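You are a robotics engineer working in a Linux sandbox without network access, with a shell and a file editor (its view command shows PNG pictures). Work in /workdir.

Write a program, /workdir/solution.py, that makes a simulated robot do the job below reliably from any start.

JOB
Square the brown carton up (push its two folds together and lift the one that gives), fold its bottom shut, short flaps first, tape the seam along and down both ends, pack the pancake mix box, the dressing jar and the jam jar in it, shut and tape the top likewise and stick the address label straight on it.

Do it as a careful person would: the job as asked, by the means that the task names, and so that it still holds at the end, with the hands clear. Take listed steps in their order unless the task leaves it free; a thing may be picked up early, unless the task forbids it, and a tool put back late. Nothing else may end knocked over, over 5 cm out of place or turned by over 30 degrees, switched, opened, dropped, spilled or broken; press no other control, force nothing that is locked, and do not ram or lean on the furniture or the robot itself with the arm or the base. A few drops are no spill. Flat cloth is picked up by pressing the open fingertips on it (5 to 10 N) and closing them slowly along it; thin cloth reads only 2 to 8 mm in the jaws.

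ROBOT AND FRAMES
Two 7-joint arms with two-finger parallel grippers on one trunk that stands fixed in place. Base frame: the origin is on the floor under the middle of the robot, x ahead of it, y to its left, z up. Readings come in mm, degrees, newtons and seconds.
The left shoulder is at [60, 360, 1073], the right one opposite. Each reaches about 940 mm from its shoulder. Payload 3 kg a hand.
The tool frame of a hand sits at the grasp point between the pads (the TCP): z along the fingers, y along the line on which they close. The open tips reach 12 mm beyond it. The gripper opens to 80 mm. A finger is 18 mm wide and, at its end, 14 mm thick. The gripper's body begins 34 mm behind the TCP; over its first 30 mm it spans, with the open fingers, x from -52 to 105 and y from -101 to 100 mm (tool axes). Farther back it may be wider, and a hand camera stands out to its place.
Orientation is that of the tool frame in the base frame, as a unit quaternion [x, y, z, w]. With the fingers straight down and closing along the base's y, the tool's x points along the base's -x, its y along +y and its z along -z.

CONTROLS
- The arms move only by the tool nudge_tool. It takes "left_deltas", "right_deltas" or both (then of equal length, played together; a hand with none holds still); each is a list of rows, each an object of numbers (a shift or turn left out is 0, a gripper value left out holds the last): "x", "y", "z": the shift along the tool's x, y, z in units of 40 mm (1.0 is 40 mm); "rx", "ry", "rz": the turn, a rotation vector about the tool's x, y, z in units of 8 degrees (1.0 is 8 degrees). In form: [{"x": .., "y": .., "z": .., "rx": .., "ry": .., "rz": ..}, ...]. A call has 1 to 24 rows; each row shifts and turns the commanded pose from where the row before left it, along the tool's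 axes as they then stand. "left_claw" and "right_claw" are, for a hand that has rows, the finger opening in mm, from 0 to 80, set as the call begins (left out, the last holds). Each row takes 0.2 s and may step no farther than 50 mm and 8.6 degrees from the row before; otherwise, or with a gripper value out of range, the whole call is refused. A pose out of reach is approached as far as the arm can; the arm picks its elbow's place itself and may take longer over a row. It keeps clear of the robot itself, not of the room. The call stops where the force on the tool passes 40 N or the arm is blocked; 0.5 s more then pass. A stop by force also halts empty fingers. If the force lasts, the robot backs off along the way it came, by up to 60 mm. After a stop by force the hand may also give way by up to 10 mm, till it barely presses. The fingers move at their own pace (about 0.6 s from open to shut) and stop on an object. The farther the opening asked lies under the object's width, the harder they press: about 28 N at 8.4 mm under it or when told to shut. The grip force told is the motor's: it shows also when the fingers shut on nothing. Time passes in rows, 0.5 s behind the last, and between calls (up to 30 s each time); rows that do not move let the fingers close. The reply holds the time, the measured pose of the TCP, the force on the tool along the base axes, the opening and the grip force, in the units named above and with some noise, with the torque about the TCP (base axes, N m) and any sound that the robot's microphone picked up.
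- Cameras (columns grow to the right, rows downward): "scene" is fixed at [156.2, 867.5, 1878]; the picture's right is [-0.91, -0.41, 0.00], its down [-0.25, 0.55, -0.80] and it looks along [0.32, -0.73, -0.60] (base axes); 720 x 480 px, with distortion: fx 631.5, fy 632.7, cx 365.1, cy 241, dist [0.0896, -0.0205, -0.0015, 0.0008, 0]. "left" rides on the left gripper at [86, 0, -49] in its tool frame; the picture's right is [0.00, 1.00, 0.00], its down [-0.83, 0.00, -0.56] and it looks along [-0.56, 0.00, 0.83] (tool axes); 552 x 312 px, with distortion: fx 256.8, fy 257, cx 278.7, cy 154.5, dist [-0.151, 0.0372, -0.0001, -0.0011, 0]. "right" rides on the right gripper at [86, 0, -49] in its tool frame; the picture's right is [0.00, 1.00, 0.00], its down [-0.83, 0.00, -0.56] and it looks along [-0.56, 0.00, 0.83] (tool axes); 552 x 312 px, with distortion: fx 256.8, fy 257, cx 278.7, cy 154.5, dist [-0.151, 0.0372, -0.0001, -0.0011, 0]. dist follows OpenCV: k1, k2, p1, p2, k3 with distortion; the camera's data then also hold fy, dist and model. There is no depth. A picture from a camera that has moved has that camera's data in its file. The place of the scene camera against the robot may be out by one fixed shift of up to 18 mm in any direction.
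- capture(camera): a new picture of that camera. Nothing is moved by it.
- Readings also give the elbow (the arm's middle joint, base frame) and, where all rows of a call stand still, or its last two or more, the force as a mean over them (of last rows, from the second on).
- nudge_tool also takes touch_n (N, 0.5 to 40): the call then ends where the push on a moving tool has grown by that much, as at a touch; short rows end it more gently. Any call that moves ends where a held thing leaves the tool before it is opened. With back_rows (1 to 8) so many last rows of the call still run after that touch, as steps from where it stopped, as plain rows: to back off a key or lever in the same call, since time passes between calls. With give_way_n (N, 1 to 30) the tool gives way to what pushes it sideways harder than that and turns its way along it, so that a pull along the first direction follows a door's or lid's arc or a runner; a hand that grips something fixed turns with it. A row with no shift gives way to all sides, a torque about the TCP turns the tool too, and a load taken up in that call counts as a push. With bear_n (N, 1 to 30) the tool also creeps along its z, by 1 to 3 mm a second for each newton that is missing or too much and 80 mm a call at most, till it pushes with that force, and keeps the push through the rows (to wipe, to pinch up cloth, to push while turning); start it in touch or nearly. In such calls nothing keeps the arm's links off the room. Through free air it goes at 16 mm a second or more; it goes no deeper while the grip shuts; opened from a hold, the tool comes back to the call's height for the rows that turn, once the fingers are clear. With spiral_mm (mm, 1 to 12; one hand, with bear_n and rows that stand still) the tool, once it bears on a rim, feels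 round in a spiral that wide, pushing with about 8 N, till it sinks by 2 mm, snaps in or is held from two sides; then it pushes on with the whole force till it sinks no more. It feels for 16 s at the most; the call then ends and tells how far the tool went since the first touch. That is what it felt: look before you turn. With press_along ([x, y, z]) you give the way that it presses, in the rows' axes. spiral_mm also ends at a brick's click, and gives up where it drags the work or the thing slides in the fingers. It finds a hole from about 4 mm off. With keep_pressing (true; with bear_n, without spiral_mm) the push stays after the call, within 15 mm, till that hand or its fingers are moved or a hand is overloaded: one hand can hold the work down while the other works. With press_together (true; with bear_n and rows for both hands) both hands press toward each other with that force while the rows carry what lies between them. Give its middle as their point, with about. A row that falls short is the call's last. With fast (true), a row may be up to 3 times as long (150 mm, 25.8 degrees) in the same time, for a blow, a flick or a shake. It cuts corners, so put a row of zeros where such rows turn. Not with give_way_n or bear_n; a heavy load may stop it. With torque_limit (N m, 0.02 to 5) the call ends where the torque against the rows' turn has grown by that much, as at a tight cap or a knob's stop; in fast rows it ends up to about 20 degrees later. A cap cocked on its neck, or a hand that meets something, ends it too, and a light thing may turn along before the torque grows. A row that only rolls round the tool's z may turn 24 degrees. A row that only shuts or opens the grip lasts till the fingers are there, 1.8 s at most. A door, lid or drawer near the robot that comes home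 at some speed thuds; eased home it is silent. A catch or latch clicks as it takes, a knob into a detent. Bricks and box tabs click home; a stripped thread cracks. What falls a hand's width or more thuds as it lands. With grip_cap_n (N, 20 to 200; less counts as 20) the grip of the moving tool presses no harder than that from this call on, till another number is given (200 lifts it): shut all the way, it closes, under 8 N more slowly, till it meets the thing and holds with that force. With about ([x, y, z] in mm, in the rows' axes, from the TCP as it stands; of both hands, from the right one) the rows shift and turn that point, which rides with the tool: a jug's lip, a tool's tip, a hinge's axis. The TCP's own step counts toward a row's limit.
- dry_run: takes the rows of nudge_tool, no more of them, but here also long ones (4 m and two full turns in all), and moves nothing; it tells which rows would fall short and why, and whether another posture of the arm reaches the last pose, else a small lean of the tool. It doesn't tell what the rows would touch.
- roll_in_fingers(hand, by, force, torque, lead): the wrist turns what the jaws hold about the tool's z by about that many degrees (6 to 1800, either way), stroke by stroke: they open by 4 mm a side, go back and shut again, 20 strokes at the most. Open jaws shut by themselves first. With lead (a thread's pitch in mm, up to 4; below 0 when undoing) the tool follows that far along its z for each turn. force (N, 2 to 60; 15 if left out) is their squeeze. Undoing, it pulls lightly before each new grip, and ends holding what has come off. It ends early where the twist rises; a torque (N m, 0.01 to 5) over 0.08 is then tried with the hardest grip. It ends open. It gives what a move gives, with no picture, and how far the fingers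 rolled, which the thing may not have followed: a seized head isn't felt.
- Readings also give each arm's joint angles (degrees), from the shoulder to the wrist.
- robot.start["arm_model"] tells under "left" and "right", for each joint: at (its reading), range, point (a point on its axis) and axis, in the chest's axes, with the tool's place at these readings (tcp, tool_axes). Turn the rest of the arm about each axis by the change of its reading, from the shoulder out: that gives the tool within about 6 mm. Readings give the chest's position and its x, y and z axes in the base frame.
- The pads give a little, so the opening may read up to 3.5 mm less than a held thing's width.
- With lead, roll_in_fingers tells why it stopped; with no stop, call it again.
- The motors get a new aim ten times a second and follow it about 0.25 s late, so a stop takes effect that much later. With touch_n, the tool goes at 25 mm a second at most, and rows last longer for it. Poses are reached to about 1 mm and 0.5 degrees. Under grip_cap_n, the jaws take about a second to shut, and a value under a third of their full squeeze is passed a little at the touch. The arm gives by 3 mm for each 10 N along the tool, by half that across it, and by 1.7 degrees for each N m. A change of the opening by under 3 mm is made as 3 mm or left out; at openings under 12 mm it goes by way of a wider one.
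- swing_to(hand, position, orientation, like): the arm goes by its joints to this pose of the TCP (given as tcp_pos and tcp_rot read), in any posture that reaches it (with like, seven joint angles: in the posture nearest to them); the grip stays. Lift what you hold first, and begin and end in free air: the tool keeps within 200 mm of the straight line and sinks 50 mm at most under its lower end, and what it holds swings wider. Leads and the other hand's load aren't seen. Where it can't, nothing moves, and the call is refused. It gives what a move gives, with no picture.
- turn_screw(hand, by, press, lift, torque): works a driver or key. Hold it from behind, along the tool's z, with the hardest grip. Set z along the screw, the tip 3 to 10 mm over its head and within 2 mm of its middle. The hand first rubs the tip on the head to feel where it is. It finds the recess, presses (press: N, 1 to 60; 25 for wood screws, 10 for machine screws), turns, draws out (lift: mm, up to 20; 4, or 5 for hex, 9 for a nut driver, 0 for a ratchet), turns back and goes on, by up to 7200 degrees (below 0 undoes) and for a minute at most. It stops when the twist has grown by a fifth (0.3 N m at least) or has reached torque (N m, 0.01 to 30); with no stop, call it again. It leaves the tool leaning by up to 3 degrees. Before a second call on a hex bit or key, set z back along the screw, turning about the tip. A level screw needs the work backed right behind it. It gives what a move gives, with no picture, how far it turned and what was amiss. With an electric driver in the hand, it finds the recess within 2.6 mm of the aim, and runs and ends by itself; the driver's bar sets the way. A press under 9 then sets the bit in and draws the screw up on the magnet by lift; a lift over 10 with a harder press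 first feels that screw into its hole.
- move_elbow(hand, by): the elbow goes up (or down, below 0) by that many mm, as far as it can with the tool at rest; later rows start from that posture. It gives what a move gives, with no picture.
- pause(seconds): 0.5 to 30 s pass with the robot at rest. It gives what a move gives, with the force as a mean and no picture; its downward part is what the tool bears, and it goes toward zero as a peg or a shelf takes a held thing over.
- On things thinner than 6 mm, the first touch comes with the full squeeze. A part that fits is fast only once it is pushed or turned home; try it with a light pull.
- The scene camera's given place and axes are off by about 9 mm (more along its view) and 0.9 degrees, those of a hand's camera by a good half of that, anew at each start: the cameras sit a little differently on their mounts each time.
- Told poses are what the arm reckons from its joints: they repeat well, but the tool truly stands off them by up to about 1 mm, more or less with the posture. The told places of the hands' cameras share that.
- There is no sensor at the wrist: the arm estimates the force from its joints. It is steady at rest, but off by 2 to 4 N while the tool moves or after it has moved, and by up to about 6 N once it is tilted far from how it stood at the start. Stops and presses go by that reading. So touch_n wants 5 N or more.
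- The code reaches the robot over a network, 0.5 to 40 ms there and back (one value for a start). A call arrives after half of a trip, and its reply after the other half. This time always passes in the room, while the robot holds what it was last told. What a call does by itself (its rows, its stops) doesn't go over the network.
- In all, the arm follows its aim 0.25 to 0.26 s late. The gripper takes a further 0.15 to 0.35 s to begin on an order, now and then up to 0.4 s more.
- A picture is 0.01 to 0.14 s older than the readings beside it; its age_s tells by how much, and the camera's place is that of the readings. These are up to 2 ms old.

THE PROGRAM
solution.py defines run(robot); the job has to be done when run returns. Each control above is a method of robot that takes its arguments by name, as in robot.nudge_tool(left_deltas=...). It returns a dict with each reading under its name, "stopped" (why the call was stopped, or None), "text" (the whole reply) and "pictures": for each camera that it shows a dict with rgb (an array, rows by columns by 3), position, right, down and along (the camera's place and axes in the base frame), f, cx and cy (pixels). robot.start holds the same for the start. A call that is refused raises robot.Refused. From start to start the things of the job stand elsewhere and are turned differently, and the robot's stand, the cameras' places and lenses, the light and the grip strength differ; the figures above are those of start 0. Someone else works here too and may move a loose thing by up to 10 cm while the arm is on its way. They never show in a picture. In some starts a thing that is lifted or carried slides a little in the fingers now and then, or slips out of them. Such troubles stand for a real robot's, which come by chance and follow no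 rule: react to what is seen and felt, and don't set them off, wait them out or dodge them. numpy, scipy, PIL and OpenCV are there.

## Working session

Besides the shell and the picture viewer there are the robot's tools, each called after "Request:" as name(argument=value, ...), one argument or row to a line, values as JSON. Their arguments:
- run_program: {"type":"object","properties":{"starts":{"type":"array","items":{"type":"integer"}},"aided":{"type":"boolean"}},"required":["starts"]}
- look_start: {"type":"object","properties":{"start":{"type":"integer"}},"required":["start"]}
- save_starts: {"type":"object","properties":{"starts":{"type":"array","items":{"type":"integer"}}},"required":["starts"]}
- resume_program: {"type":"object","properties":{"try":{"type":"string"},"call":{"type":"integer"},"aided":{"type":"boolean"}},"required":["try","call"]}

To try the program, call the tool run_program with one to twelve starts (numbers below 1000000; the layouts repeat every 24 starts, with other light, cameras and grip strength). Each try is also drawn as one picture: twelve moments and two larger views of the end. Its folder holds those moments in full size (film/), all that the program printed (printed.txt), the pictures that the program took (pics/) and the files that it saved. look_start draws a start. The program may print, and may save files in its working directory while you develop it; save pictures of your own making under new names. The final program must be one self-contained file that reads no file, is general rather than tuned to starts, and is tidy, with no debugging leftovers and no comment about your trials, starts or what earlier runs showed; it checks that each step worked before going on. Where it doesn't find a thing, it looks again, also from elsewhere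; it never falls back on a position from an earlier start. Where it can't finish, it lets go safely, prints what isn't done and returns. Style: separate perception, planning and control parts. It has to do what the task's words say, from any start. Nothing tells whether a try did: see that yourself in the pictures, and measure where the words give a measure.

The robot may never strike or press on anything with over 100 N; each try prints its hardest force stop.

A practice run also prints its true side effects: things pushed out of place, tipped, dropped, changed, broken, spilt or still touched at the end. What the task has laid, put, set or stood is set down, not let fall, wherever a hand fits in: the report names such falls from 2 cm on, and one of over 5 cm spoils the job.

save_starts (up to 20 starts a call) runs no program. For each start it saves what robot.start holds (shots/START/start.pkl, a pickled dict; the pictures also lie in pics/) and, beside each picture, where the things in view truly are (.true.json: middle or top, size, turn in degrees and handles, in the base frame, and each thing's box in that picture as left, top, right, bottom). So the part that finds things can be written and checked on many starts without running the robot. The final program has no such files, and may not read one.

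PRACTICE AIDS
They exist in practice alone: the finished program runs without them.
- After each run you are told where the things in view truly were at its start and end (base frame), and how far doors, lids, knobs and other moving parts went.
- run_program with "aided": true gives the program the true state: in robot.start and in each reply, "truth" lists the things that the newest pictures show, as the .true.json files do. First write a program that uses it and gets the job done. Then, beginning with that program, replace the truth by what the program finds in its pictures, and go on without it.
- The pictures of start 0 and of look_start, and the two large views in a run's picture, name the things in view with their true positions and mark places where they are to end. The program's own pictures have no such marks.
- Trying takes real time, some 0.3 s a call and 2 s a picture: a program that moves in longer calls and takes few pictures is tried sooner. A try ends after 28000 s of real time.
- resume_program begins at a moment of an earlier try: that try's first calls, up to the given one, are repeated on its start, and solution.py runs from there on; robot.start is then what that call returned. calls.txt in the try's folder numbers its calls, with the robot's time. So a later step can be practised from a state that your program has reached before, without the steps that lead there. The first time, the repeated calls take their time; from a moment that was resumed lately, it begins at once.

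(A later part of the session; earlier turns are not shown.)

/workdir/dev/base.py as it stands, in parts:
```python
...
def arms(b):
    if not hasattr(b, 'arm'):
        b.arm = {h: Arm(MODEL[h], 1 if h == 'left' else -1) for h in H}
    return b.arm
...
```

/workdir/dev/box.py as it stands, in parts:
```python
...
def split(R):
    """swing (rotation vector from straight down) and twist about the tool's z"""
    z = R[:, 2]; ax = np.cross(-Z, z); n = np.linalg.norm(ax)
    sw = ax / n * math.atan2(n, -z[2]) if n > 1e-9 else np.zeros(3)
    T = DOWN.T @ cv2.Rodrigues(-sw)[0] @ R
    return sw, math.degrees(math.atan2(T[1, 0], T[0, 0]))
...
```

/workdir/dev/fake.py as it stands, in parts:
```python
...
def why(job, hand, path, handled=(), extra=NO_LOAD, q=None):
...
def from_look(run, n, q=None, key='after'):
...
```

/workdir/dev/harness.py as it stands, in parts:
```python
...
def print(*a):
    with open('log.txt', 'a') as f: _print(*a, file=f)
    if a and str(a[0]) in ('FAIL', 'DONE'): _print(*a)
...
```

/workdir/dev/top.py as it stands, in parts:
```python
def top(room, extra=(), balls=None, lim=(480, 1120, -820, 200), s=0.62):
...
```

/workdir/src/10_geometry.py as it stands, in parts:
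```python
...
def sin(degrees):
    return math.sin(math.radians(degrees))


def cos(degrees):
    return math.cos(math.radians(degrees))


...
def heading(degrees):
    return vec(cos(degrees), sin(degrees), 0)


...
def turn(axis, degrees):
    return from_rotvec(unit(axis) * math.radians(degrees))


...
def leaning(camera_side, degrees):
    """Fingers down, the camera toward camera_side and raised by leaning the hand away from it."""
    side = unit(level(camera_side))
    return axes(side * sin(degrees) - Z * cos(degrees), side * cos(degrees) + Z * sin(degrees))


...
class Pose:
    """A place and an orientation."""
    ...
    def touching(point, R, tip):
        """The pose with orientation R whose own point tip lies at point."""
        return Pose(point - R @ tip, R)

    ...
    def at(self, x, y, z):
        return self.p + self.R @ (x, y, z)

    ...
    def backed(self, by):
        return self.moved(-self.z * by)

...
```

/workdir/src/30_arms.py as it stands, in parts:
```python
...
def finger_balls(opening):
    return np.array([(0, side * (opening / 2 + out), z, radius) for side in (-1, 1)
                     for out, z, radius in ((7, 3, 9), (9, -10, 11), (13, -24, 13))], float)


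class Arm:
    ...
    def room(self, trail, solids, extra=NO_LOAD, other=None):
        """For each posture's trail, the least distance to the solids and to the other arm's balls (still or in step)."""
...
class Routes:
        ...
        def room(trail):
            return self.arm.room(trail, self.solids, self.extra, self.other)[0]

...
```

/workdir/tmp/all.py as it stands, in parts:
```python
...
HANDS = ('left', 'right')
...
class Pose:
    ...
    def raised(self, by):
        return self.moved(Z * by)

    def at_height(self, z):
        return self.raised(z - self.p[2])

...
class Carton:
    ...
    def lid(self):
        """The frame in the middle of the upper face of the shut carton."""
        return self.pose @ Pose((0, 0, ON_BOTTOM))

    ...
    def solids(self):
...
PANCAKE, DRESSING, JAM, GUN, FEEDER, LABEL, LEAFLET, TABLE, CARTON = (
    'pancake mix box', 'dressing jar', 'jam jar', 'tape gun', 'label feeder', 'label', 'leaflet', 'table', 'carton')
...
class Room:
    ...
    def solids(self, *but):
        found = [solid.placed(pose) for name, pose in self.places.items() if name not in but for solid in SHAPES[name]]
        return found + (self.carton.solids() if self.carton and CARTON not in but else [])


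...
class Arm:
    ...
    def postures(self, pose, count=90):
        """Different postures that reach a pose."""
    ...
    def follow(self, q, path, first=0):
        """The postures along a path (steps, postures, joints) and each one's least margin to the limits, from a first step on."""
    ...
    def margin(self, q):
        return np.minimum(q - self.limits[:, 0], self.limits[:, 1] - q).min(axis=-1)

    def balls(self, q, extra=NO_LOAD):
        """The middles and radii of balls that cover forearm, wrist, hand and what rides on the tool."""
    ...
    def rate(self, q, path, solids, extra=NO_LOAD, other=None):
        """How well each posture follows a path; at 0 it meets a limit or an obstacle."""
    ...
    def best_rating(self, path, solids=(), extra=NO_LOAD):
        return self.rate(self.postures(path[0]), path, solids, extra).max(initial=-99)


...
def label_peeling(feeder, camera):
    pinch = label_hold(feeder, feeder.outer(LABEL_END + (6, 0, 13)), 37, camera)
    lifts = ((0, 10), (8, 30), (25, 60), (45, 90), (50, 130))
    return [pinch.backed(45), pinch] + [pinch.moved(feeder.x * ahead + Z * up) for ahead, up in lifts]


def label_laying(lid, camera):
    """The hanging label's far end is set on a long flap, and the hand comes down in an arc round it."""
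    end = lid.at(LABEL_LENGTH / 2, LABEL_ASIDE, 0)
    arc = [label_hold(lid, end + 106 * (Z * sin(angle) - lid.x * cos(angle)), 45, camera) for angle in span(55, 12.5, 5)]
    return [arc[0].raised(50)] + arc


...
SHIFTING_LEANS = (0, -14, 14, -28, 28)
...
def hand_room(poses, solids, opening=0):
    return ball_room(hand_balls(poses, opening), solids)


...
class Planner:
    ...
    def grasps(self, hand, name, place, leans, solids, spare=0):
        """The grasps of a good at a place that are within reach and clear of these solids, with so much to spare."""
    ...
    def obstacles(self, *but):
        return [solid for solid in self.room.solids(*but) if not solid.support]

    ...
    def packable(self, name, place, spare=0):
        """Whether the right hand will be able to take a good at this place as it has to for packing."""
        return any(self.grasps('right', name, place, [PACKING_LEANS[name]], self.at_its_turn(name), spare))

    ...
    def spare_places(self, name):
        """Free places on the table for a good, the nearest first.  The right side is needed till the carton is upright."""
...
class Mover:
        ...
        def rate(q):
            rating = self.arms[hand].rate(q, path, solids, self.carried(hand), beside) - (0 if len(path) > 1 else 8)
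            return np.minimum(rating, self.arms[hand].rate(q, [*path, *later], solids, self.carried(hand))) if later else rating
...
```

View /workdir/tmp/m.png

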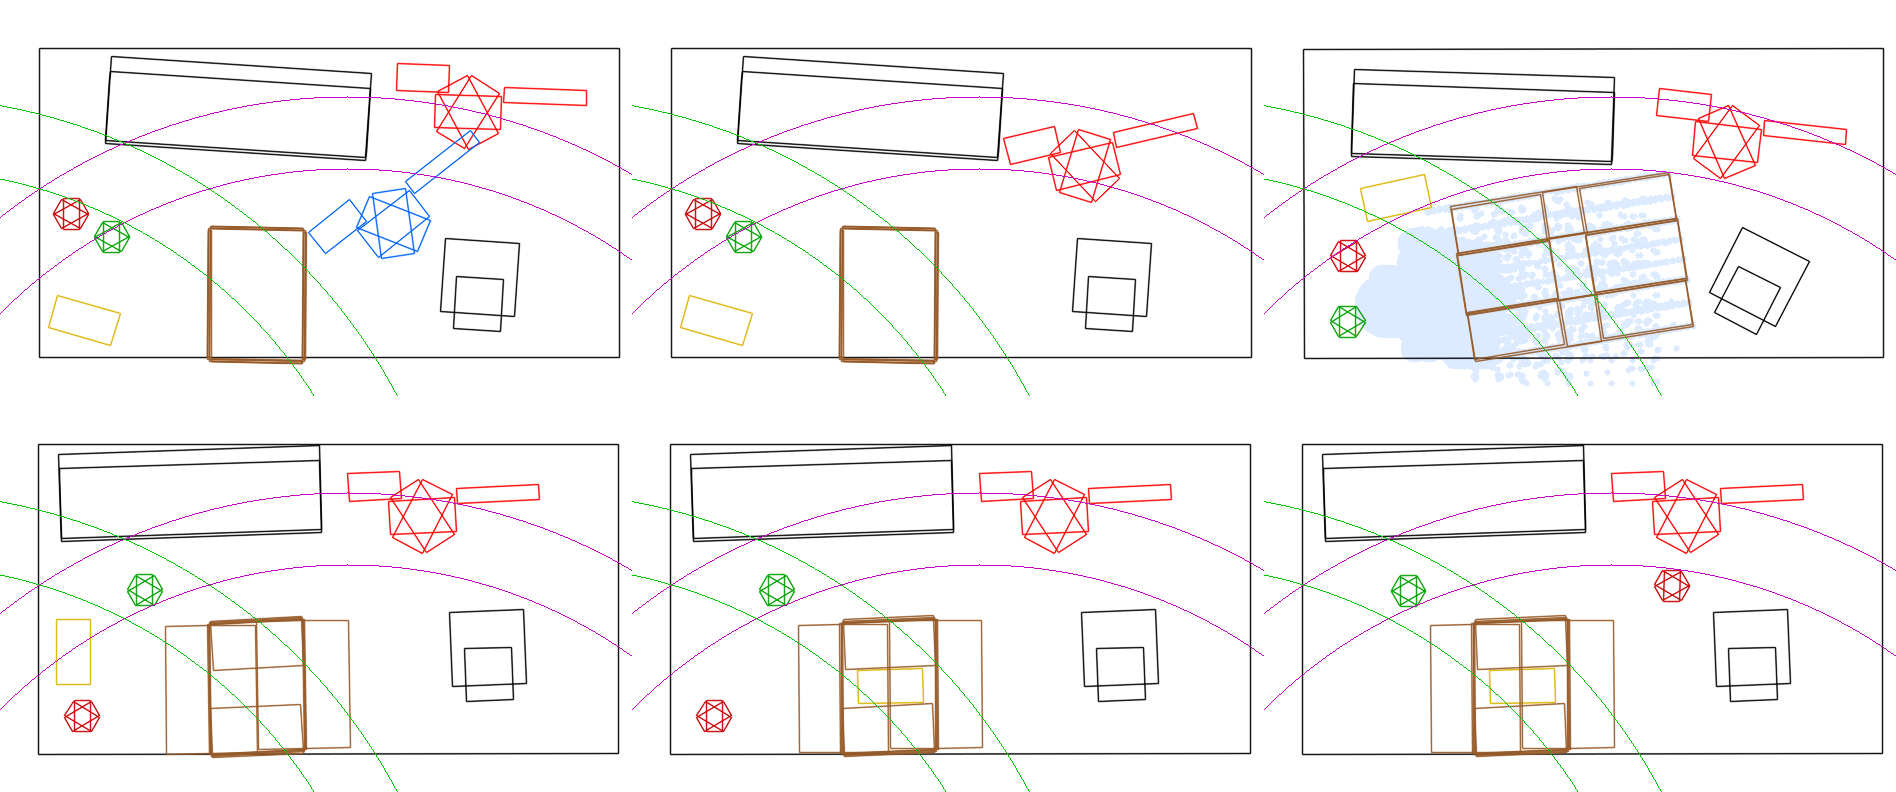

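```bash
cd /workdir; sed -n 1,60p src/30_arms.py; cat > tmp/a.py <<'E'
exec(open('/workdir/dev/fake.py').read().split("if __name__")[0]); exec(open('/workdir/dev/top.py').read())
r,job=from_look('082_start12',37); p=job.planner; P=job.room.places
print(job.room.carton.upper, p.packable(DRESSING,P[DRESSING]), p.packable(DRESSING,P[DRESSING],4))
G=list(p.grasps('right',DRESSING,P[DRESSING],[-14],p.obstacles(DRESSING))); print(len(G))
for g in G: why(job,'right',[g.raised(90),g,g.at_height(998)],(DRESSING,),finger_balls(70))
for h in HANDS: print(h,[(l,len(list(p.grasps(h,DRESSING,P[DRESSING],[l],p.obstacles(DRESSING))))) for l in SHIFTING_LEANS])
S=[q for q in p.spare_places(DRESSING) if p.packable(DRESSING,q,14)]; print(len(S),[q.p[:2] for q in S[:60:3]])
E
OMP_NUM_THREADS=1 python3 tmp/a.py
```

```text
# =============================================================================================
# Planning: the arms
# =============================================================================================

TIP_CAMERA_SIDE, TIP_FAR_SIDE = vec(9, 0, 12), vec(-9, 0, 12)      # edges of the fingertips, tool frame
HAND_BALLS = np.array(                                             # x, y, z, radius in the tool frame
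    [(0, y, -56, 24) for y in range(-80, 81, 20)]
    + [(0, -78, -84, 24), (0, -45, -85, 30), (0, 0, -85, 32), (0, 45, -85, 30), (0, 80, -86, 24), (-38, 0, -58, 19), (-38, 0, -72, 19),
       (88, 0, -62, 25), (52, 0, -75, 15), (0, 0, -125, 46), (0, -55, -122, 32), (0, 55, -122, 32),
       (0, 0, -170, 48), (0, 0, -210, 54)], float)
STRAIGHT_ELBOW = 30            # the fourth joint's reading when the arm is stretched
ENOUGH_MARGIN = 22             # degrees from the joints' limits beyond which nothing is gained
ENOUGH_ROOM = 25               # mm from obstacles beyond which nothing is gained
STRIDE = 35, 9                 # mm and degrees between the poses at which a path is checked
NO_LOAD = np.zeros((0, 4))


def finger_balls(opening):
    return np.array([(0, side * (opening / 2 + out), z, radius) for side in (-1, 1)
                     for out, z, radius in ((7, 3, 9), (9, -10, 11), (13, -24, 13))], float)


class Arm:
    """The kinematics of one arm, worked out for many postures at once."""

    def __init__(self, model, chest):
        self.zero = np.array(model['at'], float)
        self.limits = np.array(model['range'], float)
        self.limits[3, 0] = STRAIGHT_ELBOW
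        self.points = chest.outer(model['point'])
        self.axes = np.array([unit(chest.R @ axis) for axis in model['axis']])
        self.tool = chest @ Pose(model['tcp'], np.array(model['tool_axes'], float).T)
        self.cross = np.array([np.cross(np.eye(3), axis) for axis in self.axes])
        self.shoulder = self.points[0]

    def chain(self, q):
        """The tool's places and orientations, and the joints' points and axes."""
        angles = np.radians(q - self.zero)[:, :, None, None]
        spins = np.eye(3) + np.sin(angles) * self.cross + (1 - np.cos(angles)) * (self.cross @ self.cross)
        R, t = np.broadcast_to(np.eye(3), (len(q), 3, 3)), np.zeros((len(q), 3))
        points, directions = np.empty((len(q), 7, 3)), np.empty((len(q), 7, 3))
        for i in range(7):
            points[:, i], directions[:, i] = R @ self.points[i] + t, R @ self.axes[i]
            R = R @ spins[:, i]
            t = points[:, i] - R @ self.points[i]
        return R @ self.tool.p + t, R @ self.tool.R, points, directions

    def nearer(self, q, pose):
        """The least joint motion toward a pose, and how far off the tool was (mm)."""
        p, R, points, directions = self.chain(q)
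        Q = pose.R @ R.transpose(0, 2, 1)
        spin = np.stack([Q[:, 2, 1] - Q[:, 1, 2], Q[:, 0, 2] - Q[:, 2, 0], Q[:, 1, 0] - Q[:, 0, 1]], 1) / 2
        size = np.linalg.norm(spin, axis=1) + 1e-12
        spin *= (np.arctan2(size, (np.trace(Q, axis1=1, axis2=2) - 1) / 2) / size)[:, None]
        error = np.hstack([(pose.p - p) / 300, spin])
        J = np.concatenate([np.cross(directions, p[:, None] - points) / 300, directions], 2)
        step = np.degrees(J @ np.linalg.solve(J.transpose(0, 2, 1) @ J + 4e-4 * np.eye(6), error[:, :, None]))[:, :, 0]
        step *= np.minimum(1, 25 / (np.abs(step).max(axis=1, keepdims=True) + 1e-9))
        return q + step, 300 * np.linalg.norm(error, axis=1)

(np.float64(-72.79286987099165), np.float64(-2.108529943050648), np.float64(-64.25215079030407), np.float64(-1.0282947862938805)) False False
0
left [(0, 0), (-14, 0), (14, 0), (-28, 1), (28, 1)]
right [(0, 0), (-14, 0), (14, 1), (-28, 0), (28, 0)]
138 [array([783.,  22.]), array([753.,  22.]), array([723.,  -8.]), array([723.,   7.]), array([723.,  22.]), array([708.,   7.]), array([708.,  22.]), array([723.,  52.]), array([738.,  67.]), array([723.,  67.]), array([738.,  82.]), array([708.,  67.]), array([663.,  -8.]), array([663.,   7.]), array([678.,  52.]), array([693.,  82.]), array([648.,   7.]), array([633.,  -8.]), array([ 814., -353.]), array([ 799., -368.])]
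```

```bash
cd /workdir; cat > tmp/a.py <<'E'
exec(open('/workdir/dev/fake.py').read().split("if __name__")[0]); exec(open('/workdir/dev/top.py').read())
r,job=from_look('082_start3',82); p=job.planner; lid=job.room.carton.lid(); R,L=r.arms['right'],r.arms['left']; q0=r.q['right']; print(q0)
for LABEL_ASIDE in (36,-36):
  for cam in (1,-1):
    path=label_laying(lid,cam); back=[path[-1].raised(4).backed(40),path[-1].raised(70).backed(40)]
    Q=R.postures(path[0]); rt=R.rate(Q,path+back,job.room.solids(CARTON),finger_balls(0)); peel=R.best_rating(label_peeling(job.room.places[FEEDER],cam),job.room.solids(FEEDER),finger_balls(0))
    print('aside',LABEL_ASIDE,'cam',cam,'lay %.0f peel %.0f'%(rt.max(),peel),Q[rt.argmax()])
    tr=R.follow(Q[[rt.argmax()]],path)[0]; other=R.balls(tr[-1],finger_balls(12)); other=(other[0],other[1]+6*(other[1]>45))
    out=[]
    for az,lean,tw in itertools.product((60,75,90,105,120),(30,40,50),(0,90,180,270)):
        Rm=leaning(heading(az),lean)@turn(Z,tw); P=Pose.touching(lid.at(36,LABEL_ASIDE,-5),Rm,12*Z-9*np.array([cos(tw),-sin(tw),0]))
        pp=[P.raised(60),P]; q=L.postures(pp[0],30)
        if not len(q): continue
        a=L.rate(q,pp,job.room.solids(CARTON),finger_balls(0),other); k=a.argmax(); t=L.follow(q[[k]],pp)[0]
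        out.append((round(a[k]),az,lean,tw,round(L.room(t,[],finger_balls(0),other)[0]),round(hand_room([P.raised(14)],job.room.carton.solids())), round(L.margin(t).min())))
    print('  ',sorted(out)[::-1][:7])
E
OMP_NUM_THREADS=1 python3 tmp/a.py; grep -n "def leaning" -A5 src/10_geometry.py
```

```text
[[ 97.  58. -83. 131. 110.  29.  32.]]
aside 36 cam 1 lay 27 peel 23 [ -11.   11.   24.  127.  -99.   12. -165.]
   []
aside 36 cam -1 lay 27 peel 20 [  2.  11.  10. 126. -98.  10.  16.]
   []
aside -36 cam 1 lay 27 peel 23 [ -70.   37.   81.  132. -111.   33. -179.]
   []
aside -36 cam -1 lay 27 peel 20 [ -32.   11.   38.  128. -109.    8.   17.]
   []
85:def leaning(camera_side, degrees):
86-    """Fingers down, the camera toward camera_side and raised by leaning the hand away from it."""
87-    side = unit(level(camera_side))
88-    return axes(side * sin(degrees) - Z * cos(degrees), side * cos(degrees) + Z * sin(degrees))
89-
90-
```

```bash
cd /workdir && wc -l src/*.py dev/*.py
```

```text
   202 src/10_geometry.py
   109 src/15_things.py
   224 src/20_pictures.py
   263 src/25_eyes.py
   234 src/30_arms.py
   309 src/40_plans.py
   286 src/45_choices.py
   179 src/50_body.py
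   637 src/60_job.py
   186 dev/base.py
    92 dev/box.py
    20 dev/cam.py
    46 dev/dims.py
   152 dev/fake.py
   111 dev/harness.py
    48 dev/kin.py
    13 dev/plot.py
    62 dev/see.py
    15 dev/top.py
  3188 total
```

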